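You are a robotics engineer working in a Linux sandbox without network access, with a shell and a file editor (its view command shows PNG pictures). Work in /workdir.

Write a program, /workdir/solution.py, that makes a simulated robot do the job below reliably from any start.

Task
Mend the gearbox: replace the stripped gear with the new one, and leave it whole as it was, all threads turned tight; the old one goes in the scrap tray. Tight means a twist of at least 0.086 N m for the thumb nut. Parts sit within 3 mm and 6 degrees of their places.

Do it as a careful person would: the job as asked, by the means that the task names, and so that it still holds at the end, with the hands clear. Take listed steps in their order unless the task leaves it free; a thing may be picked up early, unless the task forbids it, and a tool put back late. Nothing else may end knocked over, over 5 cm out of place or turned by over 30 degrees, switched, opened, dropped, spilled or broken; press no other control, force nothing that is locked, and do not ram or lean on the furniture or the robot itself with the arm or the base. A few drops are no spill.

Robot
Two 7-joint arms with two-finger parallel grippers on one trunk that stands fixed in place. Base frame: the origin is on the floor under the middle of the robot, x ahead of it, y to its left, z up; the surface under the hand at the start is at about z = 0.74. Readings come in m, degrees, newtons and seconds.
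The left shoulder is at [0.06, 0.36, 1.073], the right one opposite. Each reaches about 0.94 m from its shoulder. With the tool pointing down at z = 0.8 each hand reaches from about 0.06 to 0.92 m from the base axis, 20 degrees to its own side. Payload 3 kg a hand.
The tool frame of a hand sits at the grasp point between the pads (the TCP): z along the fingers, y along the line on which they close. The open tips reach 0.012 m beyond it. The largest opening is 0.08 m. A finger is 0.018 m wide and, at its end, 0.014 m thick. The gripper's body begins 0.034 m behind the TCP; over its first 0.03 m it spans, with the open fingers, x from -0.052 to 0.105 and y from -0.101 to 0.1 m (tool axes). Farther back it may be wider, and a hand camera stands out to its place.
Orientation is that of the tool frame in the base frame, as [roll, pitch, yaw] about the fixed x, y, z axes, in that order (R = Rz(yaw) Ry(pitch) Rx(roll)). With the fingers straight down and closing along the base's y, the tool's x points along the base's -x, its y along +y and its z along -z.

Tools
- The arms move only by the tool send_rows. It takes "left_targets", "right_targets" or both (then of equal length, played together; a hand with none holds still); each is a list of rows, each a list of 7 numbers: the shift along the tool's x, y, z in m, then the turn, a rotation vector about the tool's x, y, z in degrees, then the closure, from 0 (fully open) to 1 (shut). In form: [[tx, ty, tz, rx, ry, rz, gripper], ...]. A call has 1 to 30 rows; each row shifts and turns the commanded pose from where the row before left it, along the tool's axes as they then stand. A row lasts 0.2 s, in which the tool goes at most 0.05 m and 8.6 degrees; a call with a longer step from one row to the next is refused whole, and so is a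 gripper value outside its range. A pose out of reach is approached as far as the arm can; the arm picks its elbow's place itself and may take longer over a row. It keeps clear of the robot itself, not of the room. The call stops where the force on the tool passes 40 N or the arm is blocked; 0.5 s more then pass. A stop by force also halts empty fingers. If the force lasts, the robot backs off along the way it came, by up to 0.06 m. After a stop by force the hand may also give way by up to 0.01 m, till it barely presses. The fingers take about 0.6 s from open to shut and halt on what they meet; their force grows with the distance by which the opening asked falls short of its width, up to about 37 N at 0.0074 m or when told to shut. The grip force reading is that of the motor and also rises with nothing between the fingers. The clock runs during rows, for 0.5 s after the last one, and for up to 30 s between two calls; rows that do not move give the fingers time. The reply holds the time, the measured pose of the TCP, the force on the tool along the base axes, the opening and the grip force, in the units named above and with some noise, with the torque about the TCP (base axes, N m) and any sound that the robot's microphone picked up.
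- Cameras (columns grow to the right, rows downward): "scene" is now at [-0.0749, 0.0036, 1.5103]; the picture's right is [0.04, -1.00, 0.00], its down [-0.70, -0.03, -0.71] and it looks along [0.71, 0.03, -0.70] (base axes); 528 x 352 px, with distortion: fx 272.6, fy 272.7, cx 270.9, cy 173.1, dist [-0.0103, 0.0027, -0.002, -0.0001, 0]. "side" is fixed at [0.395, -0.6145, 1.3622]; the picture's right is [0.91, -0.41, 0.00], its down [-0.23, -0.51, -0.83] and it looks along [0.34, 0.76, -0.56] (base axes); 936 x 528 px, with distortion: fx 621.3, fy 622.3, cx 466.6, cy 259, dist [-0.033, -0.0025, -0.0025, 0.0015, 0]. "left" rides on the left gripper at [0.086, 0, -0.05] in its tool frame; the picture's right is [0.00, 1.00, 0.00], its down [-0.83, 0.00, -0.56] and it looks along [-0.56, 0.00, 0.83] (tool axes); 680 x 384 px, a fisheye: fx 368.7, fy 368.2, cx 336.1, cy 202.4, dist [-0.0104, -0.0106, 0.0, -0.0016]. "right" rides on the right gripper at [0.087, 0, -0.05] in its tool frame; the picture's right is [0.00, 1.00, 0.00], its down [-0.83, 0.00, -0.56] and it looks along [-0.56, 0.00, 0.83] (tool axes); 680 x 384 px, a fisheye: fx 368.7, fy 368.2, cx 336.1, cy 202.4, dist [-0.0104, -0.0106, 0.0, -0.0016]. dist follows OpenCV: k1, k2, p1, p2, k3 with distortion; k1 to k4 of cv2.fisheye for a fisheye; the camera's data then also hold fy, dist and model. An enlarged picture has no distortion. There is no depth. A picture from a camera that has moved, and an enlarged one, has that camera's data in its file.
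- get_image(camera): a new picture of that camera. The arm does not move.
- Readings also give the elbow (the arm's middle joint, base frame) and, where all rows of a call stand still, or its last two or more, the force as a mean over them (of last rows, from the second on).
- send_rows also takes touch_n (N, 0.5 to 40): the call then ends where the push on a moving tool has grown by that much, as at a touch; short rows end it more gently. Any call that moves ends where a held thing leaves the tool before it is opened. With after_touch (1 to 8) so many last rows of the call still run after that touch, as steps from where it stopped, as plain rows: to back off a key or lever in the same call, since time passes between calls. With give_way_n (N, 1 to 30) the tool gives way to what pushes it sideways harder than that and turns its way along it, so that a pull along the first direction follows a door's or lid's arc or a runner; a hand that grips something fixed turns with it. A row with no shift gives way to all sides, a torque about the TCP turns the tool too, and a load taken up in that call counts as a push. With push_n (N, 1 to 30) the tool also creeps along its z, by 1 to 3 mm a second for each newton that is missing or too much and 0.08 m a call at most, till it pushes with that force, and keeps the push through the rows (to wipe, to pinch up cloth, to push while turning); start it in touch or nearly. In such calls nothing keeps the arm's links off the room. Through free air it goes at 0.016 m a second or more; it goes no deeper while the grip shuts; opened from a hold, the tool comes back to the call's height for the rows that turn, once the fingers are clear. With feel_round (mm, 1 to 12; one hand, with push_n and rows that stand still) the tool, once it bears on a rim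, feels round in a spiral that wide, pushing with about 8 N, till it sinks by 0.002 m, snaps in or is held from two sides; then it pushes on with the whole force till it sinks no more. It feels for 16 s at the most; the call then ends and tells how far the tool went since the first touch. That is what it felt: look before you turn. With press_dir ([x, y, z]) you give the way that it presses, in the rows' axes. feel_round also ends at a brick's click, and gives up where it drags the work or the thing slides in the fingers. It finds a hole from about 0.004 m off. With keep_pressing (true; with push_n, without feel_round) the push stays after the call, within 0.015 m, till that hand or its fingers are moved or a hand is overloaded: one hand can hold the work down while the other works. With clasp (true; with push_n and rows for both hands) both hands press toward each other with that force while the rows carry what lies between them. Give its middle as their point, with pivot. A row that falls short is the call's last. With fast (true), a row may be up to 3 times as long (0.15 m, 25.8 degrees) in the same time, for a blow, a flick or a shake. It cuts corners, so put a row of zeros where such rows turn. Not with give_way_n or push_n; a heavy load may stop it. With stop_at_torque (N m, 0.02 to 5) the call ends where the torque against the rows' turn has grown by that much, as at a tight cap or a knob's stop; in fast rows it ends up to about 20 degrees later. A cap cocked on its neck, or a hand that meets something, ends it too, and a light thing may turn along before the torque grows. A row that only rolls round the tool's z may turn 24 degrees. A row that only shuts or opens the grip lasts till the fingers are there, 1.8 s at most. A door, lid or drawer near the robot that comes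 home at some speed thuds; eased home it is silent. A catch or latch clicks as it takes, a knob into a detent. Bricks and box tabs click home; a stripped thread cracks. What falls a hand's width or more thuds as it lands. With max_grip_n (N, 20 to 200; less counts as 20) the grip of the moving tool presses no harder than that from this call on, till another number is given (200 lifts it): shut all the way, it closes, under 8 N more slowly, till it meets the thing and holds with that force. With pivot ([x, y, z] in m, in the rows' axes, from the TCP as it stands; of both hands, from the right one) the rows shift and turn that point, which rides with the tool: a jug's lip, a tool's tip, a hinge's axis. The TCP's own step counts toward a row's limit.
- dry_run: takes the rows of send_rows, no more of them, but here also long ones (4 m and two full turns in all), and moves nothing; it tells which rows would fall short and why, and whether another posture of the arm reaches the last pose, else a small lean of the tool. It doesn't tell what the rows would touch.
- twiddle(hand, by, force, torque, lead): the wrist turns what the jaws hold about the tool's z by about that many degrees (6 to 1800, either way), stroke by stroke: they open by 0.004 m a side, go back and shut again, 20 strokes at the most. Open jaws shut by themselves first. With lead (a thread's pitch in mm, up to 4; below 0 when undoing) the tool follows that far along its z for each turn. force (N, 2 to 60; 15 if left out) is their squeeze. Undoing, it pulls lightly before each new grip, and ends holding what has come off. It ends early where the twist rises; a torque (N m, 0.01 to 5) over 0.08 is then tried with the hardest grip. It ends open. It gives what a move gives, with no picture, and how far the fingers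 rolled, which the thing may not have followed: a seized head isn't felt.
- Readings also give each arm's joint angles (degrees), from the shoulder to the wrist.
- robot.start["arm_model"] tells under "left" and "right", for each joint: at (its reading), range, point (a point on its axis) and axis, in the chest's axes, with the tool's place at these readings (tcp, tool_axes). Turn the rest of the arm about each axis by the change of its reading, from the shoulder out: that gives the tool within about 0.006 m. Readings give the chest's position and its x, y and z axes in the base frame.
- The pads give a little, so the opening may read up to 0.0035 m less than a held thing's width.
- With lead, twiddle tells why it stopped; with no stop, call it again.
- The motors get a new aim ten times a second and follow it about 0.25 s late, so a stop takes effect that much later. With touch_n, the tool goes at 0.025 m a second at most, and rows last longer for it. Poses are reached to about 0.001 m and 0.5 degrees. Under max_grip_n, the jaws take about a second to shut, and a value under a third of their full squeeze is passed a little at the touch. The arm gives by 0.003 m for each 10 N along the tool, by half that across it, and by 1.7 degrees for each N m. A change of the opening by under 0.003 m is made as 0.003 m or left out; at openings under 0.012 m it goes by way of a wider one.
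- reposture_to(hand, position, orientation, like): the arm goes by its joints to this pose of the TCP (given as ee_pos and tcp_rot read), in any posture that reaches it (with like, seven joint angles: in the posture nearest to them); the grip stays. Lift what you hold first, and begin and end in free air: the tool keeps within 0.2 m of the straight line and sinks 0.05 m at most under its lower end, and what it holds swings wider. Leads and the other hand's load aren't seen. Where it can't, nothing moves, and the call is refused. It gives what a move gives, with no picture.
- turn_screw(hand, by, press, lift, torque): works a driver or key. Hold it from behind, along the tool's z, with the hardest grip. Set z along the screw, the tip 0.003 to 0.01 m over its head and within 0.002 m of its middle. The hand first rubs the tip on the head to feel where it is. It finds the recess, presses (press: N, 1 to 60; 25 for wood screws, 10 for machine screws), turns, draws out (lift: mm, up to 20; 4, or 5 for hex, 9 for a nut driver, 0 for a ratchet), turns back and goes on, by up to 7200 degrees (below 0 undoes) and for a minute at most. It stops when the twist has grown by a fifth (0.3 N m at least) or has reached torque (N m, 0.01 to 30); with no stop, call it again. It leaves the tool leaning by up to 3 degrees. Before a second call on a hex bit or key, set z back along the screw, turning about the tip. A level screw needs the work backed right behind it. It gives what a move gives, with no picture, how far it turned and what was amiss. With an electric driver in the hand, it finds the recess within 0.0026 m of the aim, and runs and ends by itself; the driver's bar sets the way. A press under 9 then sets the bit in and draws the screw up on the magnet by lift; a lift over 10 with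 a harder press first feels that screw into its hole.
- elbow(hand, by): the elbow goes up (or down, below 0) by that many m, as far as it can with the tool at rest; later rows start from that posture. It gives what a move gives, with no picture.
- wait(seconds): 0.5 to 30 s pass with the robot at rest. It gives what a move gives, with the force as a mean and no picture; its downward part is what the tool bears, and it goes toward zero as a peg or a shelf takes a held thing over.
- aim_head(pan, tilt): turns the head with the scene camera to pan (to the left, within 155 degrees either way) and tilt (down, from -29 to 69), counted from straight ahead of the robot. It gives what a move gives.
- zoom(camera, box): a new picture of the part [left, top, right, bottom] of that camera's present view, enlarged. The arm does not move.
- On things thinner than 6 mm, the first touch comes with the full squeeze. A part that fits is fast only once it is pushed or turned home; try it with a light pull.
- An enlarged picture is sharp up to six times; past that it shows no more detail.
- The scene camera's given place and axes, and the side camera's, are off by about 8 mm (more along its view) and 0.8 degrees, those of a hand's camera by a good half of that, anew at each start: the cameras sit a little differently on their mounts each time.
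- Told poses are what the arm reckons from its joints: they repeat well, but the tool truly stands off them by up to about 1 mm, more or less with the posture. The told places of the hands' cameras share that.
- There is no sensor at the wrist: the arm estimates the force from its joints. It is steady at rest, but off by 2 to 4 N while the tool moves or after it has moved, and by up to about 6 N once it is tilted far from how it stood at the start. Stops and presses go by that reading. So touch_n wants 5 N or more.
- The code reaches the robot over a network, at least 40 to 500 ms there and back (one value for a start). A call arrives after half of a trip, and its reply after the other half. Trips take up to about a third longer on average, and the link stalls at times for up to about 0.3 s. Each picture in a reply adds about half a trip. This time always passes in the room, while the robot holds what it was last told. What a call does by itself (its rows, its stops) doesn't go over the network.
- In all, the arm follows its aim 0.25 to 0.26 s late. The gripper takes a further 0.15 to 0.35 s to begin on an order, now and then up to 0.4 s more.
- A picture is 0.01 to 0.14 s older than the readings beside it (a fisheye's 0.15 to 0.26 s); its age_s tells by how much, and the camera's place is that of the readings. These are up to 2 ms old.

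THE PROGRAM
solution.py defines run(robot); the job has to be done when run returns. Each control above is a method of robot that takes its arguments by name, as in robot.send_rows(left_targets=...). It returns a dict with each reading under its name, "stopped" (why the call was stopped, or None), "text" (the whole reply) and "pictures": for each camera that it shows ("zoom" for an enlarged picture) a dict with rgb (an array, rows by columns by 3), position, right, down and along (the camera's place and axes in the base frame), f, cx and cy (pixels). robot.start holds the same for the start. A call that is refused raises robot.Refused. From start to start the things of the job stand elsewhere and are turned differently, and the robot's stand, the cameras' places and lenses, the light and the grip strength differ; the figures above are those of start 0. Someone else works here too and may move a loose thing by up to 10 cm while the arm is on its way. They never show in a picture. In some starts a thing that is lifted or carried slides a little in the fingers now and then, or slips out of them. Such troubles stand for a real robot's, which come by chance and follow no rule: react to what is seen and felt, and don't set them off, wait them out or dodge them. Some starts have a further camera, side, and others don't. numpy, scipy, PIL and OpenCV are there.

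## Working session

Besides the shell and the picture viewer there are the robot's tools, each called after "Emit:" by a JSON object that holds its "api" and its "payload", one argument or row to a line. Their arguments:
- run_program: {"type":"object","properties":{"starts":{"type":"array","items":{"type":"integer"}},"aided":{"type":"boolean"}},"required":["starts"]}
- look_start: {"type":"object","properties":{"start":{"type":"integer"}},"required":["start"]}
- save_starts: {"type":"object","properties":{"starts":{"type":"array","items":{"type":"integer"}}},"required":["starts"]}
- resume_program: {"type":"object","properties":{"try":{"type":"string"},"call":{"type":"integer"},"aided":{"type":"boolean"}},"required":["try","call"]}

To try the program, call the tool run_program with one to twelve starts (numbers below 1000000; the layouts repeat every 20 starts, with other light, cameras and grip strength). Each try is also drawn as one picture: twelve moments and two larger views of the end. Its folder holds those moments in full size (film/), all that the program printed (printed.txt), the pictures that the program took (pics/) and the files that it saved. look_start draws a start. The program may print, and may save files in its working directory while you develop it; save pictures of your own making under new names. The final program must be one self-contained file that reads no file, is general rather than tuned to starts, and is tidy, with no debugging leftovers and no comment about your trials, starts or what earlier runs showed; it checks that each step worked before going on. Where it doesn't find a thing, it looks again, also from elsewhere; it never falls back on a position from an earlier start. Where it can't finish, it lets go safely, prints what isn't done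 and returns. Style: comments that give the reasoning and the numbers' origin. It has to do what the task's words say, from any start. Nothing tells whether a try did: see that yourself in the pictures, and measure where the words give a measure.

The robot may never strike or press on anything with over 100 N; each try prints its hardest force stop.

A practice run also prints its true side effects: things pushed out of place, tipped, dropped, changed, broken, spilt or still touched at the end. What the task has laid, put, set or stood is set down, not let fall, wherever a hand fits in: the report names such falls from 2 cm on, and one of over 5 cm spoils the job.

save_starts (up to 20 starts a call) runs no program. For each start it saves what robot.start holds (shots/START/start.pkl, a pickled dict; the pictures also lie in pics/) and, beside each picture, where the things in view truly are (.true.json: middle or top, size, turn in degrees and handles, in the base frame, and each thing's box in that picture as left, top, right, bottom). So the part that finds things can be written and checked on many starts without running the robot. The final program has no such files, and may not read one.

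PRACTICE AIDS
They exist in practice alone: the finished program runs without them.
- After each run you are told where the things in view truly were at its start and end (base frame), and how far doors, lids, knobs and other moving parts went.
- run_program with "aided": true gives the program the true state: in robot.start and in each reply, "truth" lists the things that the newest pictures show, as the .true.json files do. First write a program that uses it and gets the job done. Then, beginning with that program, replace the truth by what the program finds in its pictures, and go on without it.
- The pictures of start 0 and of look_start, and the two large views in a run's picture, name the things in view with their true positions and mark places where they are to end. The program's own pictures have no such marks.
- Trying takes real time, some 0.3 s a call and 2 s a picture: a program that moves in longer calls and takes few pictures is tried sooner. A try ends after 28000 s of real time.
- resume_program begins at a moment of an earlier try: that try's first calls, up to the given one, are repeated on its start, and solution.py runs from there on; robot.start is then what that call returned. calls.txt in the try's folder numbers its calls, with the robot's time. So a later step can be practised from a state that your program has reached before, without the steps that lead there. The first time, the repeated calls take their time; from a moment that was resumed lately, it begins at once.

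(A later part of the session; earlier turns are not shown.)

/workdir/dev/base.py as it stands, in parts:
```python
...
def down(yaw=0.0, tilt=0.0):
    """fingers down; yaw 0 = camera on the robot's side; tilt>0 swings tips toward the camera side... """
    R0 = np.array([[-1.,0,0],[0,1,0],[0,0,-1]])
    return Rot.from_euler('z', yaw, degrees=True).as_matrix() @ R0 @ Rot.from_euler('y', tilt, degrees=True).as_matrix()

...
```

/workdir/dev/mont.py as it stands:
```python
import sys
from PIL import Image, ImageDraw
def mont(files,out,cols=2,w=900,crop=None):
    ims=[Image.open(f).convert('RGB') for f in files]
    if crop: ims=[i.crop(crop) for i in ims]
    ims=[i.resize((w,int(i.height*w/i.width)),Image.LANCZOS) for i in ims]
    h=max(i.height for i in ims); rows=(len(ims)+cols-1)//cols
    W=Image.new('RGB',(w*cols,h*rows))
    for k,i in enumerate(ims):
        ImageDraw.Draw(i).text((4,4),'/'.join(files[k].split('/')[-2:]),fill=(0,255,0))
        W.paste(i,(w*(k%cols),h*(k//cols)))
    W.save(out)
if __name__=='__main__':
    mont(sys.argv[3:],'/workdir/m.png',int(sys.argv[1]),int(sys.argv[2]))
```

```bash
cd /workdir
cd runs; python3 ../dev/mont.py 4 480 011_start5/c{0,2,3,4}.png 011_start13/c{0,3,5,6}.png 011_start5/v5.png 011_start13/v5.png 011_start5/s1.png 011_start13/s1.png 011_start{1,5,9,13}/h0.png
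```

```text
(no output)
```

View /workdir/m.png

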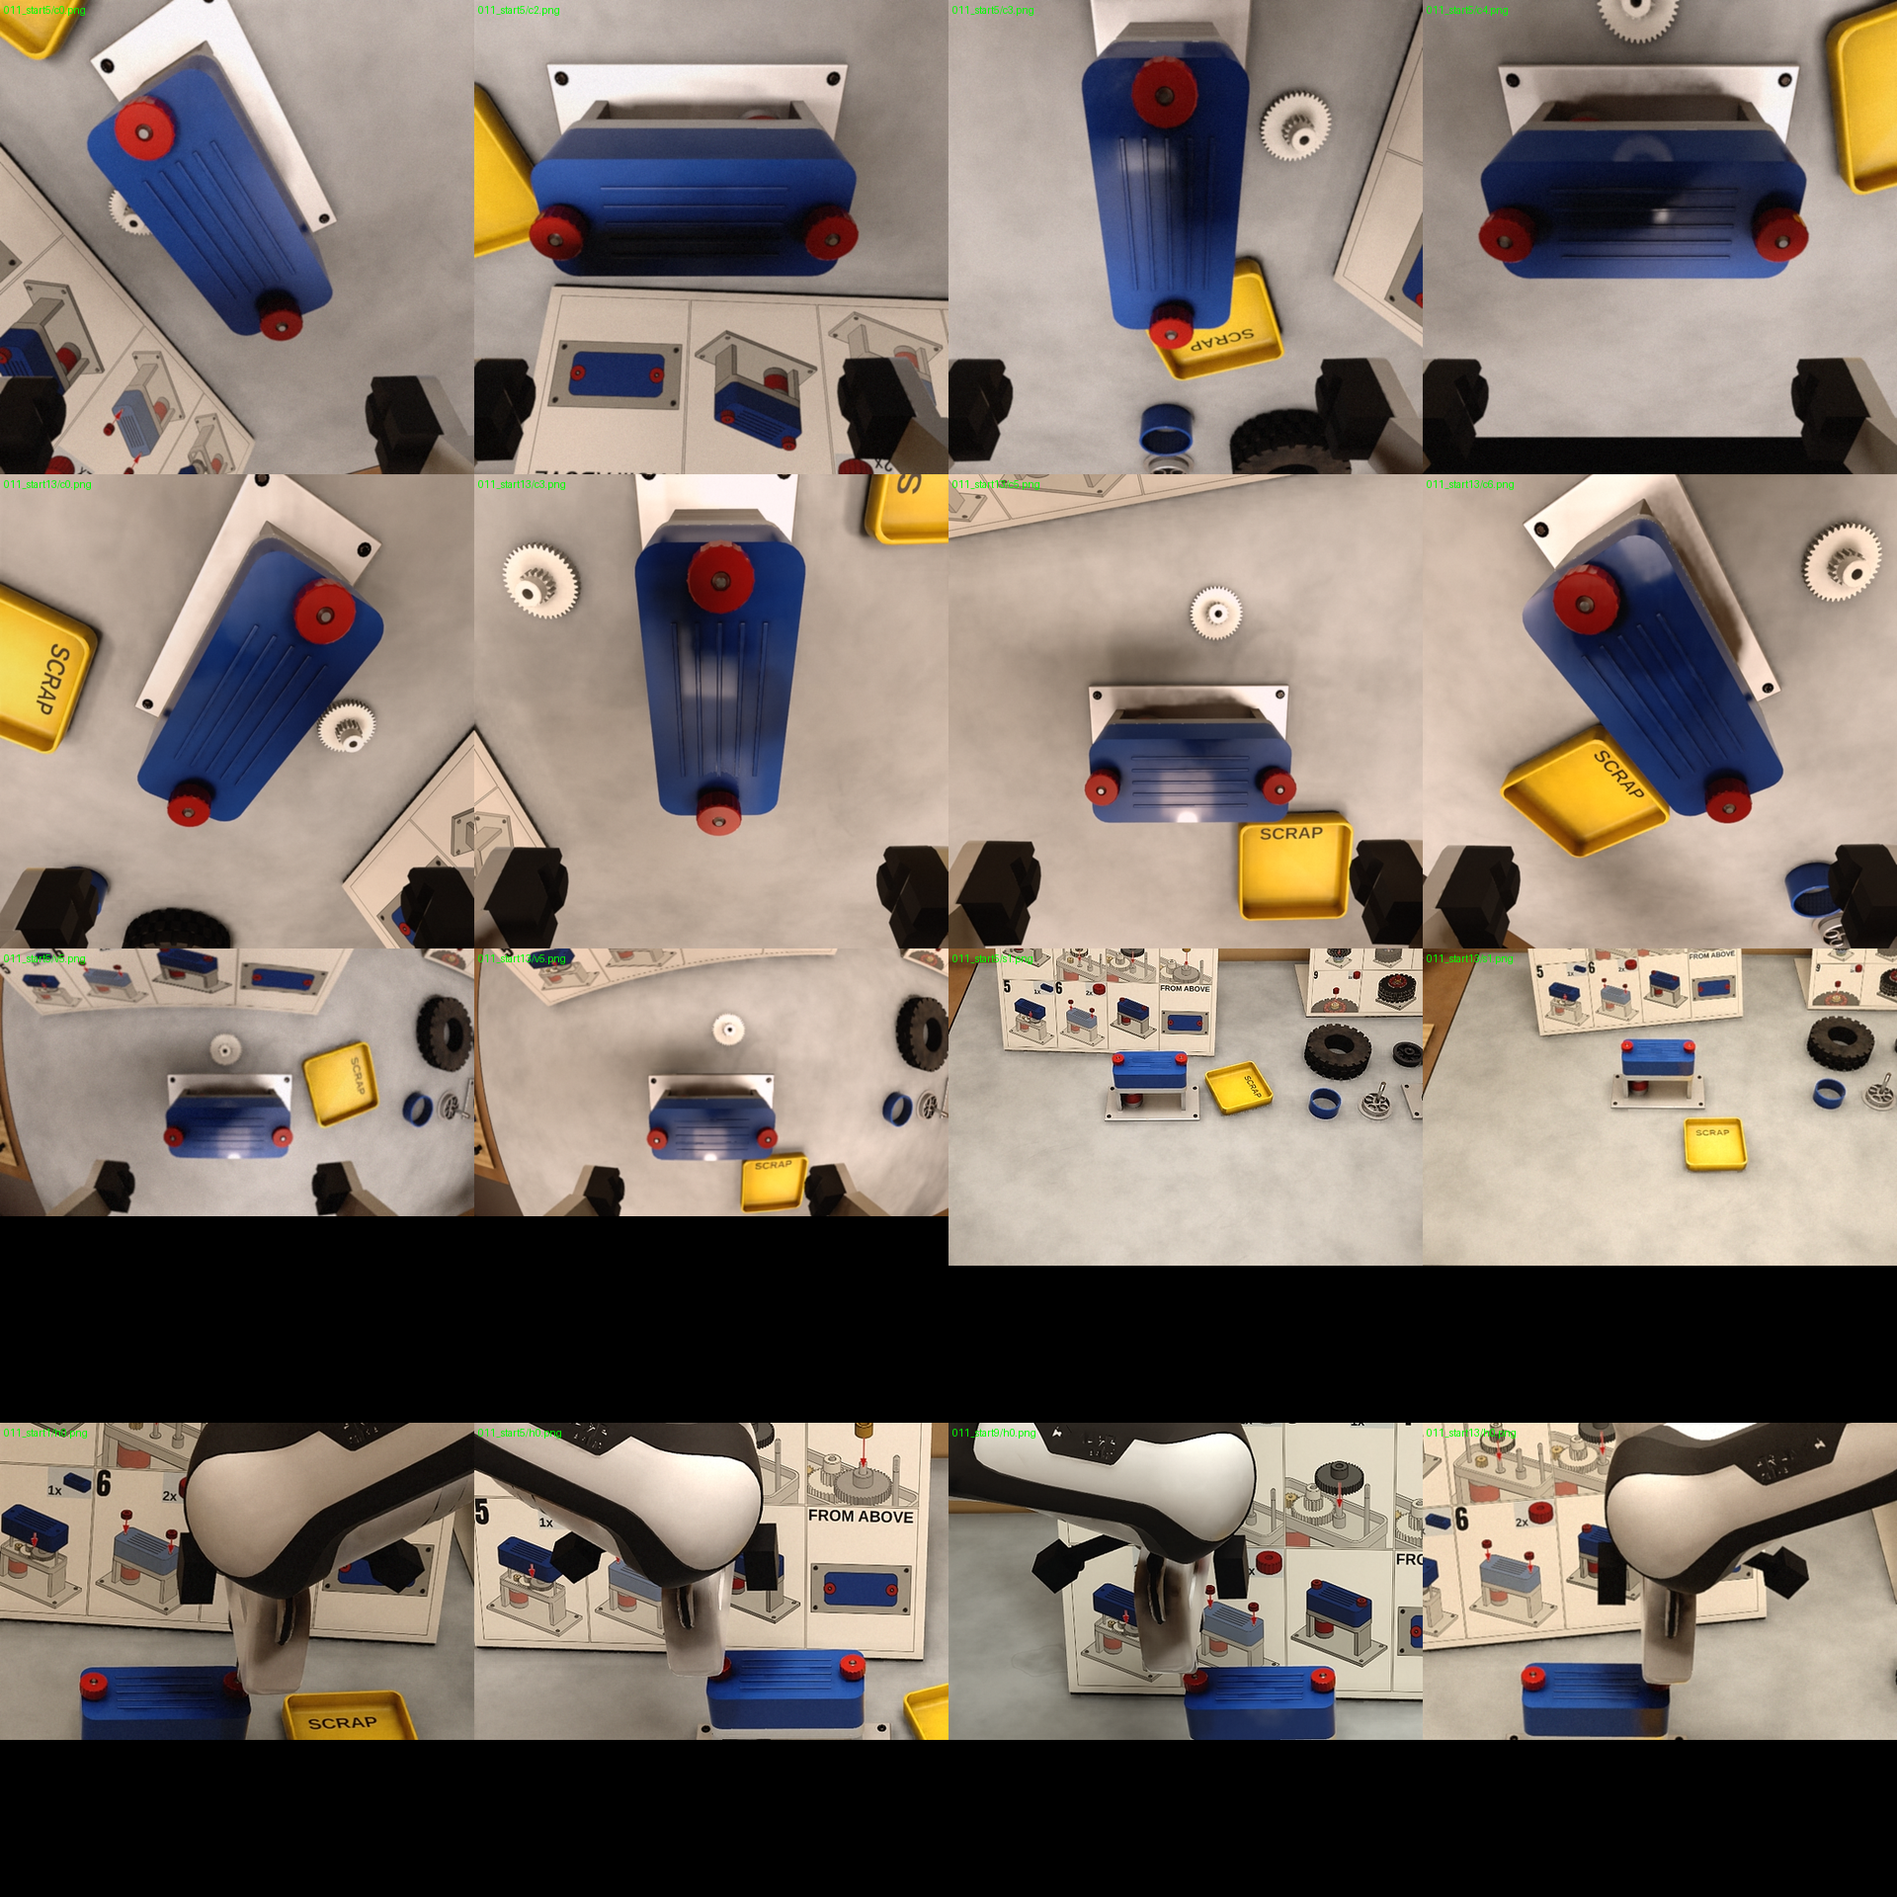

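```bash
cd /workdir; cat > dev/cal1.py <<'E'
import pickle,numpy as np,cv2,sys
from scipy.spatial.transform import Rotation as Rot
from scipy.optimize import least_squares
np.set_printoptions(precision=2,suppress=True,linewidth=200)
TR={1:(0.592,-0.096),5:(0.592,0.054),9:(0.742,0.104),13:(0.642,0.004)}
A=np.linspace(0,2*np.pi,36,endpoint=False); DIRS=np.stack([np.cos(A),np.sin(A)],1)
def cyl(r,z0,z1,n=48):
    a=np.linspace(0,2*np.pi,n,endpoint=False)
    return np.vstack([np.stack([r*np.cos(a),r*np.sin(a),np.full(n,z)],1) for z in(z0,z1)])
def proj(pic,P,dl=np.zeros(6)):
    R=np.stack([pic['right'],pic['down'],pic['along']],1)
    p=pic['position']+R@dl[:3]; R=R@Rot.from_rotvec(dl[3:]).as_matrix()
    c=(P-p)@R
    return c[:,:2]/c[:,2:]*pic['f']+[pic['cx'],pic['cy']]
def red(rgb):
    f=cv2.GaussianBlur(rgb.astype(np.float32),(0,0),1.0)+3
    r,g,b=f[...,0],f[...,1],f[...,2]
    return (r>1.6*g)&(r>1.35*b)&(r>g+8)
for s,(x,y) in TR.items():
    V=[]
    for k in range(7):
        pic=pickle.load(open(f'runs/011_start{s}/c{k}.pkl','rb'))['pic']
        m=cv2.morphologyEx(red(pic['rgb']).astype(np.uint8),cv2.MORPH_OPEN,np.ones((3,3),np.uint8))
        n,lab,st,ce=cv2.connectedComponentsWithStats(m)
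        for sg in(-1,1):
            uv=proj(pic,np.array([[x,y+sg*.053,.852]]))[0]
            c=[i for i in range(1,n) if st[i,4]>300]
            i=min(c,key=lambda i:np.linalg.norm(ce[i]-uv))
            pts=np.argwhere(lab==i)[:,::-1]
            V.append((k,pic,sg,(pts@DIRS.T).max(0)+0.35))
    def res(p,use):
        out=[]
        for k,pic,sg,h in V:
            if k not in use: continue
            M=cyl(p[10],-.006,.006)+[p[6]-sg*.053*np.sin(p[9]),p[7]+sg*.053*np.cos(p[9]),p[8]]
            out.append((proj(pic,M,p[:6])@DIRS.T).max(0)-h)
        return np.concatenate(out+[p[:3]/0.004,p[3:6]/0.008])
    for use in ([0,1,2,3,4,5,6],[2,3,4,5],[1,2,3,4],[0,3,6],[0,3,5,6],[2,4,5]):
        r=least_squares(res,[0]*6+[x,y,.852,0,.009],args=(use,),loss='soft_l1',f_scale=0.7,x_scale=0.001)
        p=r.x; print(s,use,'cam mm',p[:3]*1e3,'deg',np.degrees(p[3:6]),'box err',(p[6:9]-[x,y,.852])*1e3,'yaw %.2f r %.2f'%(np.degrees(p[9]),p[10]*1e3),'med %.2f'%np.median(abs(r.fun)))
        if len(use)==7:
            e=r.fun[:-6].reshape(-1,36); print('   shift px',np.round(e@DIRS/18,1).tolist())
E
python3 dev/cal1.py
```

```text
1 [0, 1, 2, 3, 4, 5, 6] cam mm [-0.82 -1.74 -4.92] deg [-0.05 -0.09  0.01] box err [ 0.13  0.88 -0.48] yaw 0.62 r 9.38 med 1.24
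   shift px [[0.7, -0.0], [1.0, -0.8], [-0.5, -0.5], [-0.4, -0.5], [0.2, 0.4], [-1.0, 0.3], [-1.6, 0.6], [-0.5, -1.0], [0.8, 1.5], [0.4, 0.6], [0.2, 0.1], [-0.1, -0.1], [0.6, 0.2], [-1.5, -0.8]]
1 [2, 3, 4, 5] cam mm [-1.5  -5.57 -1.21] deg [-0.67  0.1   0.35] box err [ 0.2   0.97 -4.31] yaw 0.31 r 9.31 med 1.22
1 [1, 2, 3, 4] cam mm [-0.74 -3.05 -2.34] deg [ 0.03 -0.14  0.22] box err [ 0.25  1.01 -3.32] yaw 0.44 r 9.27 med 1.35
1 [0, 3, 6] cam mm [-1.38 -2.57 -5.1 ] deg [-0.39  0.08  0.09] box err [-0.    0.69 -0.37] yaw 0.46 r 9.56 med 1.14
1 [0, 3, 5, 6] cam mm [-1.61 -3.99 -3.12] deg [-0.45  0.16  0.19] box err [ 0.02  0.7  -2.54] yaw 0.41 r 9.51 med 0.94
1 [2, 4, 5] cam mm [-0.9  -2.86 -3.55] deg [-0.18 -0.07  0.18] box err [ 0.26  1.02 -2.01] yaw 0.50 r 9.20 med 1.09
5 [0, 1, 2, 3, 4, 5, 6] cam mm [ 4.98  0.69 -2.8 ] deg [0.28 0.24 0.09] box err [-1.53 -0.25 -1.07] yaw -0.01 r 9.41 med 1.17
   shift px [[-0.7, -0.2], [-0.2, -0.0], [0.2, 0.0], [-0.1, 0.1], [-0.7, 1.4], [0.4, 1.2], [-18.8, -20.2], [0.2, -0.0], [0.6, 0.7], [0.0, 0.3], [0.4, -0.2], [-0.3, 0.2], [0.2, -0.2], [0.7, -0.0]]
5 [2, 3, 4, 5] cam mm [ 5.77  2.3  -3.99] deg [ 0.57 -0.   -0.34] box err [-1.48 -0.31  0.49] yaw 0.48 r 9.49 med 1.22
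5 [1, 2, 3, 4] cam mm [ 4.91  0.15 -1.33] deg [ 0.39  0.29 -0.28] box err [-1.55 -0.31 -2.49] yaw 0.50 r 9.47 med 1.22
5 [0, 3, 6] cam mm [ 5.91 -0.02 -0.25] deg [ 0.64 -0.15 -0.22] box err [-1.29 -0.31 -3.41] yaw 0.11 r 9.60 med 1.34
5 [0, 3, 5, 6] cam mm [ 5.15  0.68 -2.77] deg [ 0.28  0.12 -0.44] box err [-1.29 -0.33 -0.44] yaw 0.43 r 9.50 med 1.19
5 [2, 4, 5] cam mm [ 5.72 -1.4  -0.92] deg [-0.04  0.03 -0.13] box err [-1.64 -0.21 -3.55] yaw 0.27 r 9.28 med 0.87
9 [0, 1, 2, 3, 4, 5, 6] cam mm [ 0.49 -1.87 -1.02] deg [-0.33  0.25 -0.18] box err [-0.07 -1.24 -2.01] yaw 0.05 r 9.28 med 1.19
   shift px [[0.2, -0.5], [0.4, -1.1], [0.2, -0.6], [-0.2, -0.4], [1.0, 0.6], [-0.3, 1.3], [-0.6, -3.0], [0.8, 1.3], [-0.7, 0.5], [-0.9, 0.4], [-0.0, -0.2], [0.0, 0.2], [-0.1, -0.3], [0.7, 0.0]]
9 [2, 3, 4, 5] cam mm [ 0.01 -3.27  0.41] deg [-0.61  0.38 -0.19] box err [-0.25 -1.35 -3.31] yaw 0.04 r 9.31 med 1.25
9 [1, 2, 3, 4] cam mm [ 0.64 -1.83  0.15] deg [-0.12  0.15  0.11] box err [-0.21 -1.35 -3.18] yaw -0.27 r 9.25 med 1.41
9 [0, 3, 6] cam mm [ 0.8  -1.88 -2.04] deg [-0.77  0.19  0.16] box err [-0.12 -1.03  0.45] yaw -0.30 r 9.31 med 1.64
9 [0, 3, 5, 6] cam mm [ 0.86 -4.05  1.02] deg [-0.78  0.17  0.03] box err [-0.11 -1.06 -3.41] yaw -0.22 r 9.31 med 1.26
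9 [2, 4, 5] cam mm [-0.16 -1.64 -0.88] deg [-0.29  0.42 -0.13] box err [-0.19 -1.32 -2.16] yaw -0.01 r 9.17 med 1.02
13 [0, 1, 2, 3, 4, 5, 6] cam mm [-2.93 -1.64  0.16] deg [0.02 0.08 0.05] box err [ 0.47 -0.12 -0.56] yaw 0.17 r 9.50 med 1.07
   shift px [[0.0, -0.7], [0.2, -0.2], [0.1, -0.7], [0.2, -0.6], [-0.1, 0.3], [-0.1, 0.8], [-0.7, -0.1], [-0.7, 0.0], [-0.8, 1.1], [-0.2, 1.1], [0.2, -0.2], [-0.1, 0.2], [1.2, 0.4], [0.6, 0.0]]
13 [2, 3, 4, 5] cam mm [-3.04 -5.31  3.65] deg [-0.56  0.07 -0.03] box err [ 0.53 -0.08 -4.51] yaw 0.26 r 9.47 med 1.05
13 [1, 2, 3, 4] cam mm [-3.4  -1.7   0.72] deg [ 0.1   0.2  -0.03] box err [ 0.59 -0.1  -1.24] yaw 0.33 r 9.42 med 1.13
13 [0, 3, 6] cam mm [-2.46 -0.58 -2.97] deg [-0.47 -0.09  0.03] box err [ 0.36 -0.12  3.82] yaw 0.04 r 9.53 med 1.10
13 [0, 3, 5, 6] cam mm [-2.8  -3.9   2.03] deg [-0.43  0.04 -0.03] box err [ 0.35 -0.13 -2.33] yaw 0.16 r 9.55 med 0.95
13 [2, 4, 5] cam mm [-2.69 -2.24  1.27] deg [-0.02 -0.01 -0.19] box err [ 0.58 -0.16 -1.85] yaw 0.43 r 9.38 med 0.98
```

```bash
cd /workdir && ls && cat dev/base.py && ls dev runs
```

```text
dev
m.png
m_scene.png
m_sheet.png
mk.sh
pics
runs
shots
solution.py
start0
summ.py
import numpy as np, cv2, math, pickle
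from scipy.spatial.transform import Rotation as Rot
from PIL import Image

def down(yaw=0.0, tilt=0.0):
    """fingers down; yaw 0 = camera on the robot's side; tilt>0 swings tips toward the camera side... """
    R0 = np.array([[-1.,0,0],[0,1,0],[0,0,-1]])
    return Rot.from_euler('z', yaw, degrees=True).as_matrix() @ R0 @ Rot.from_euler('y', tilt, degrees=True).as_matrix()

class Dev:
    def __init__(s, robot):
        s.r = robot; s.last = dict(robot.start); s.grip = {'left':0.0,'right':0.0}; s.n=0; s.cmd={}
        for h in s.grip:
            o = s.last[h+'_opening']
            s.grip[h] = 1.0 if s.last[h+'_grasp_force']>8 else float(np.clip(1-o/0.08,0,1))
    def call(s, name, **k):
        o = getattr(s.r, name)(**k)
        s.last.update(o)
        if name=='twiddle': s.cmd.pop(k['hand'],None)
        if name=='send_rows':
            for h in ('left','right'):
                if h+'_targets' in k:
                    if o['stopped'] or 'push_n' in k or 'give_way_n' in k or h not in s.cmd: s.cmd.pop(h,None); continue
                    p,R=s.cmd[h]
                    for r in k[h+'_targets']:
                        p=p+R@np.array(r[:3]); R=R@Rot.from_rotvec(r[3:6],degrees=True).as_matrix()
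                    s.cmd[h]=(p,R)
        return o
    def c(s,h):
        if h not in s.cmd: s.cmd[h]=(s.pos(h),s.rot(h))
        return s.cmd[h]
    def pos(s,h): return np.array(s.last[h+'_ee_pos'],float)
    def rot(s,h): return Rot.from_euler('xyz', s.last[h+'_tcp_rot'], degrees=True).as_matrix()
    def rows(s,h,p,R=None,g=None,step=0.04,astep=8.0):
        p0,R0 = s.c(h)
        if R is None: R=R0
        p=np.array(p,float)
        rv = Rot.from_matrix(R0.T@R).as_rotvec()
        n = int(max(1, math.ceil(np.linalg.norm(p-p0)/step), math.ceil(np.degrees(np.linalg.norm(rv))/astep)))
        g = s.grip[h] if g is None else g
        out=[]
        for i in range(n):
            Ri = R0@Rot.from_rotvec(rv*i/n).as_matrix()
            out.append([*map(float,Ri.T@(p-p0)/n), *map(float,np.degrees(rv/n)), float(g)])
        return out
    def go(s,h,p,R=None,g=None,step=0.04,show=False,**k):
        rows = s.rows(h,p,R,g,step)
        if g is not None: s.grip[h]=g
        for i in range(0,len(rows),30):
            o = s.call('send_rows', **{h+'_targets':rows[i:i+30]}, **k)
            if o['stopped']: break
        if show or o['stopped']: s.say(h,o,'go')
        return o
    def say(s,h,o,tag=''):
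        print(tag,h,'t',o.get('time_s'),'pos',o.get(h+'_ee_pos'),'rot',o.get(h+'_tcp_rot'),'F',o.get(h+'_contact_force'),'T',o.get(h+'_ft_torque'),'open',o.get(h+'_opening'),'gf',o.get(h+'_grasp_force'),'| stop:',(o.get('stopped') or '')[:60])
        extra=[l for l in o['text'].split('\n') if not l.startswith(('left_','right_','time_s','chest','head pan','stopped in row','right joints','left joints'))]
        if extra: print('    ',' / '.join(extra)[:700])
    def jaw(s,h,width,**k):
        g=float(np.clip(1-width/0.08,0,1)); s.grip[h]=g
        o=s.call('send_rows', **{h+'_targets':[[0,0,0,0,0,0,g]]}, **k); s.say(h,o,'jaw'); return o
    def pic(s,cam,name,box=None):
        o = s.call('get_image',camera=cam) if box is None else s.call('zoom',camera=cam,box=list(box))
        p = o['pictures'][cam if box is None else 'zoom']
        Image.fromarray(p['rgb']).save(name+'.png')
        pickle.dump({'pic':p,'read':{k:v for k,v in s.last.items() if k not in('pictures',)}},open(name+'.pkl','wb'))
        return p
    def truth(s,name):
        return [t for t in s.last.get('truth',[]) if t['name']==name and 'centre' in t]

def unscrew(d,h,xy):
    d.go(h,[*xy,0.90],down(0),g=0.5)
    d.go(h,[*xy,0.90],down(-60))
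    d.go(h,[*xy,0.8595],step=0.01,show=True)
    for k in range(8):
        g=1-0.026/0.08
        rows=[[0,0,0,0,0,0,1.0]]+[[0,0,-0.0008*24/360,0,0,-24,1.0]]*12
        o=d.call('send_rows',**{h+'_targets':rows},max_grip_n=30 if k==0 else 20)
        if k==7: break
        rows=[[0,0,0,0,0,0,g]]+[[0,0,0,0,0,24,g]]*12
        o=d.call('send_rows',**{h+'_targets':rows})
    d.grip[h]=1
    d.go(h,d.c(h)[0]+[0,0,0.03],step=0.005,touch_n=10,show=True)

def setdown(d,h,xy,z,w=0.04,R=None):
    R=down(90) if R is None else R
    d.go(h,[*d.pos(h)[:2],0.92],R)
    d.go(h,[*xy,0.92],R)
    d.go(h,[*xy,z+0.008])
    d.go(h,[*xy,z-0.008],step=0.002,touch_n=5,show=True)
    d.jaw(h,w)
    d.go(h,[*xy,0.92])

def tr(d,*names):
    print('   TRUE',[(t['name'],t['centre'],t['yaw'],t['tilt']) for n in names for t in d.truth(n)])
def take(d,h,xy,z,w=0.035,R=None,gn=25,tag=None,lift=0.045):
    R=down(90) if R is None else R
    d.go(h,[*xy,0.92],R,g=1-w/0.08)
    d.go(h,[*xy,z+0.02])
    d.go(h,[*xy,z],step=0.005,touch_n=8,show=True)
    d.jaw(h,0,max_grip_n=gn)
    if tag: d.pic(h,tag+'_a',[256,224,416,384])
    d.go(h,[*xy,z+lift],step=0.005,touch_n=10,show=True)
    if tag: d.pic(h,tag+'_b',[256,224,416,384])

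def feel(d,h,mm=3,n=8,rows=3):
    o=d.call('send_rows',**{h+'_targets':[[0]*6+[d.grip[h]]]*rows},push_n=n,feel_round=mm); d.say(h,o,'feel'); return o

def proj(pic,P):
    P=np.atleast_2d(P)-pic['position']; c=np.stack([P@pic['right'],P@pic['down'],P@pic['along']],1)
    if pic.get('model')=='fisheye':
        r=np.hypot(c[:,0],c[:,1]); th=np.arctan2(r,c[:,2]); k=pic['dist']
        td=th*(1+k[0]*th**2+k[1]*th**4+k[2]*th**6+k[3]*th**8); xy=c[:,:2]*(td/np.maximum(r,1e-9))[:,None]
    else: xy=c[:,:2]/c[:,2:]
    return xy*pic['f']+[pic['cx'],pic['cy']]
def handcam(d,h):
    p0=d.r.start['pictures'][h]; R0=Rot.from_euler('xyz',d.r.start[h+'_tcp_rot'],degrees=True).as_matrix()
    M=d.rot(h)@R0.T; q=dict(p0)
    q['position']=d.pos(h)+M@(p0['position']-np.array(d.r.start[h+'_ee_pos']))
    for k in('right','down','along'): q[k]=M@p0[k]
    return q
def boxat(uv,half,W=680,H=384):
    u=np.clip(uv[0],half,W-half); v=np.clip(uv[1],half,H-half)
    return [int(u-half),int(v-half),int(u+half),int(v+half)]
dev:
base.py
cal1.py
e1.py
e10.py
e2.py
e3.py
e4.py
e5.py
e6.py
e7.py
e8.py
e9.py
mont.py

runs:
002_start0
003_start0
004_start0
005_start0
006_start0
007_start0
008_start0
009_start0
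010_start0
011_start1
011_start13
011_start5
011_start9
```

```bash
cd /workdir && cat dev/cal1.py && cat dev/e10.py && cat summ.py && cat mk.sh && cat dev/mont.py
```

```text
import pickle,numpy as np,cv2,sys
from scipy.spatial.transform import Rotation as Rot
from scipy.optimize import least_squares
np.set_printoptions(precision=2,suppress=True,linewidth=200)
TR={1:(0.592,-0.096),5:(0.592,0.054),9:(0.742,0.104),13:(0.642,0.004)}
A=np.linspace(0,2*np.pi,36,endpoint=False); DIRS=np.stack([np.cos(A),np.sin(A)],1)
def cyl(r,z0,z1,n=48):
    a=np.linspace(0,2*np.pi,n,endpoint=False)
    return np.vstack([np.stack([r*np.cos(a),r*np.sin(a),np.full(n,z)],1) for z in(z0,z1)])
def proj(pic,P,dl=np.zeros(6)):
    R=np.stack([pic['right'],pic['down'],pic['along']],1)
    p=pic['position']+R@dl[:3]; R=R@Rot.from_rotvec(dl[3:]).as_matrix()
    c=(P-p)@R
    return c[:,:2]/c[:,2:]*pic['f']+[pic['cx'],pic['cy']]
def red(rgb):
    f=cv2.GaussianBlur(rgb.astype(np.float32),(0,0),1.0)+3
    r,g,b=f[...,0],f[...,1],f[...,2]
    return (r>1.6*g)&(r>1.35*b)&(r>g+8)
for s,(x,y) in TR.items():
    V=[]
    for k in range(7):
        pic=pickle.load(open(f'runs/011_start{s}/c{k}.pkl','rb'))['pic']
        m=cv2.morphologyEx(red(pic['rgb']).astype(np.uint8),cv2.MORPH_OPEN,np.ones((3,3),np.uint8))
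        n,lab,st,ce=cv2.connectedComponentsWithStats(m)
        for sg in(-1,1):
            uv=proj(pic,np.array([[x,y+sg*.053,.852]]))[0]
            c=[i for i in range(1,n) if st[i,4]>300]
            i=min(c,key=lambda i:np.linalg.norm(ce[i]-uv))
            pts=np.argwhere(lab==i)[:,::-1]
            V.append((k,pic,sg,(pts@DIRS.T).max(0)+0.35))
    def res(p,use):
        out=[]
        for k,pic,sg,h in V:
            if k not in use: continue
            M=cyl(p[10],-.006,.006)+[p[6]-sg*.053*np.sin(p[9]),p[7]+sg*.053*np.cos(p[9]),p[8]]
            out.append((proj(pic,M,p[:6])@DIRS.T).max(0)-h)
        return np.concatenate(out+[p[:3]/0.004,p[3:6]/0.008])
    for use in ([0,1,2,3,4,5,6],[2,3,4,5],[1,2,3,4],[0,3,6],[0,3,5,6],[2,4,5]):
        r=least_squares(res,[0]*6+[x,y,.852,0,.009],args=(use,),loss='soft_l1',f_scale=0.7,x_scale=0.001)
        p=r.x; print(s,use,'cam mm',p[:3]*1e3,'deg',np.degrees(p[3:6]),'box err',(p[6:9]-[x,y,.852])*1e3,'yaw %.2f r %.2f'%(np.degrees(p[9]),p[10]*1e3),'med %.2f'%np.median(abs(r.fun)))
        if len(use)==7:
            e=r.fun[:-6].reshape(-1,36); print('   shift px',np.round(e@DIRS/18,1).tolist())
def run(robot):
    d=Dev(robot)
    c=np.array(d.truth('gearbox cover')[0]['centre']); h='left' if c[1]>0.02 else 'right'; o_='right' if h=='left' else 'left'
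    sg=1 if h=='right' else -1
    d.go('left',[0.35,0.45,1.05],down()); d.go('right',[0.35,-0.45,1.05],down())
    d.call('aim_head',pan=0,tilt=48)
    p=d.pic('scene','s0'); uv=proj(p,[[0.6,0,0.74]])[0]; w=p['f']*0.42
    d.pic('scene','s1',[int(uv[0]-w),int(uv[1]-w*2/3),int(uv[0]+w),int(uv[1]+w*2/3)])
    for k,(dx,z,yaw,tilt) in enumerate([(0,0.94,-60,0),(-0.03,1.02,0,0),(0,0.93,0,0),(0,0.93,90,0),(0,0.93,180,0),(0.04,1.0,180,20),(0,0.93,240,0)]):
        R=down(sg*yaw,tilt)
        d.go(h,[c[0]+dx,c[1],z],R); d.call('wait',seconds=0.5)
        uv=proj(handcam(d,h),[[c[0],c[1],0.852]])[0]
        d.pic(h,'c%d'%k,boxat(uv,180))
        if tilt or z>1: d.pic(h,'v%d'%k)
    nut=[c[0],c[1]-sg*0.053]
    d.go(h,[*nut,0.90],down(sg*90),g=0.5)
    p=d.last; uv=proj(d.call('get_image',camera='scene')['pictures']['scene'],[[*nut,0.95]])[0]; d.pic('scene','h0',[int(uv[0]-45),int(uv[1]-30),int(uv[0]+45),int(uv[1]+30)])
    d.go(h,[*nut,0.8595],step=0.01,show=True)
    g=1-0.026/0.08
    o=d.call('send_rows',**{h+'_targets':[[0,0,0,0,0,0,1.0]]+[[0,0,0,0,0,-10,1.0]]*9},max_grip_n=30); d.say(h,o,'undo'); tr(d,'thumb nut')
    mode=int(round(c[0]*100+c[1]*1000))
    print('mode',mode)
    if h=='right':
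        o=d.call('send_rows',**{h+'_targets':[[0,0,0,0,0,20,1.0]]*7},max_grip_n=20,stop_at_torque=0.08); d.say(h,o,'redo'); tr(d,'thumb nut')
        o=d.call('wait',seconds=1); d.say(h,o,'wait')
        d.jaw(h,0.028)
        o=d.call('wait',seconds=1); d.say(h,o,'wait')
    for t in (0.09,0.12,0.12,0.16,0.22,0.3,0.5):
        o=d.call('twiddle',hand=h,by=150,force=15,lead=0.8,torque=t); d.say(h,o,'tw%s'%t); tr(d,'thumb nut')
import json,glob,pickle,numpy as np
for s in range(20):
    st=pickle.load(open(f'shots/{s}/start.pkl','rb'))
    th={}
    for f in glob.glob(f'shots/{s}/pics/*.true.json'):
        for t in json.load(open(f))['things']:
            if 'centre' in t: th[(t['name'],tuple(t['centre']))]=t
    print('==',s,st['left_ee_pos'],st['right_ee_pos'],st['chest position'],st['head pan, tilt'], st['chest axes'][0])
    for k,t in sorted(th.items()):
        if any(w in k[0] for w in ['gear','thumb','scrap']): print('   ',t['name'],t['centre'],t['size'],t['yaw'],t['foot_top_z'])
    print('    others:',sorted(set(k[0] for k in th if not any(w in k[0] for w in ['gear','thumb','scrap']))))
st=pickle.load(open(f'shots/0/start.pkl','rb'))
for k,v in st.items():
    if k!='pictures': print(k,repr(v)[:3000])
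print({k:(v if k!='rgb' else v.shape) for k,v in st['pictures']['left'].items()})
#!/bin/bash
cat /workdir/dev/base.py /workdir/dev/$1.py > /workdir/solution.py
import sys
from PIL import Image, ImageDraw
def mont(files,out,cols=2,w=900,crop=None):
    ims=[Image.open(f).convert('RGB') for f in files]
    if crop: ims=[i.crop(crop) for i in ims]
    ims=[i.resize((w,int(i.height*w/i.width)),Image.LANCZOS) for i in ims]
    h=max(i.height for i in ims); rows=(len(ims)+cols-1)//cols
    W=Image.new('RGB',(w*cols,h*rows))
    for k,i in enumerate(ims):
        ImageDraw.Draw(i).text((4,4),'/'.join(files[k].split('/')[-2:]),fill=(0,255,0))
        W.paste(i,(w*(k%cols),h*(k//cols)))
    W.save(out)
if __name__=='__main__':
    mont(sys.argv[3:],'/workdir/m.png',int(sys.argv[1]),int(sys.argv[2]))
```

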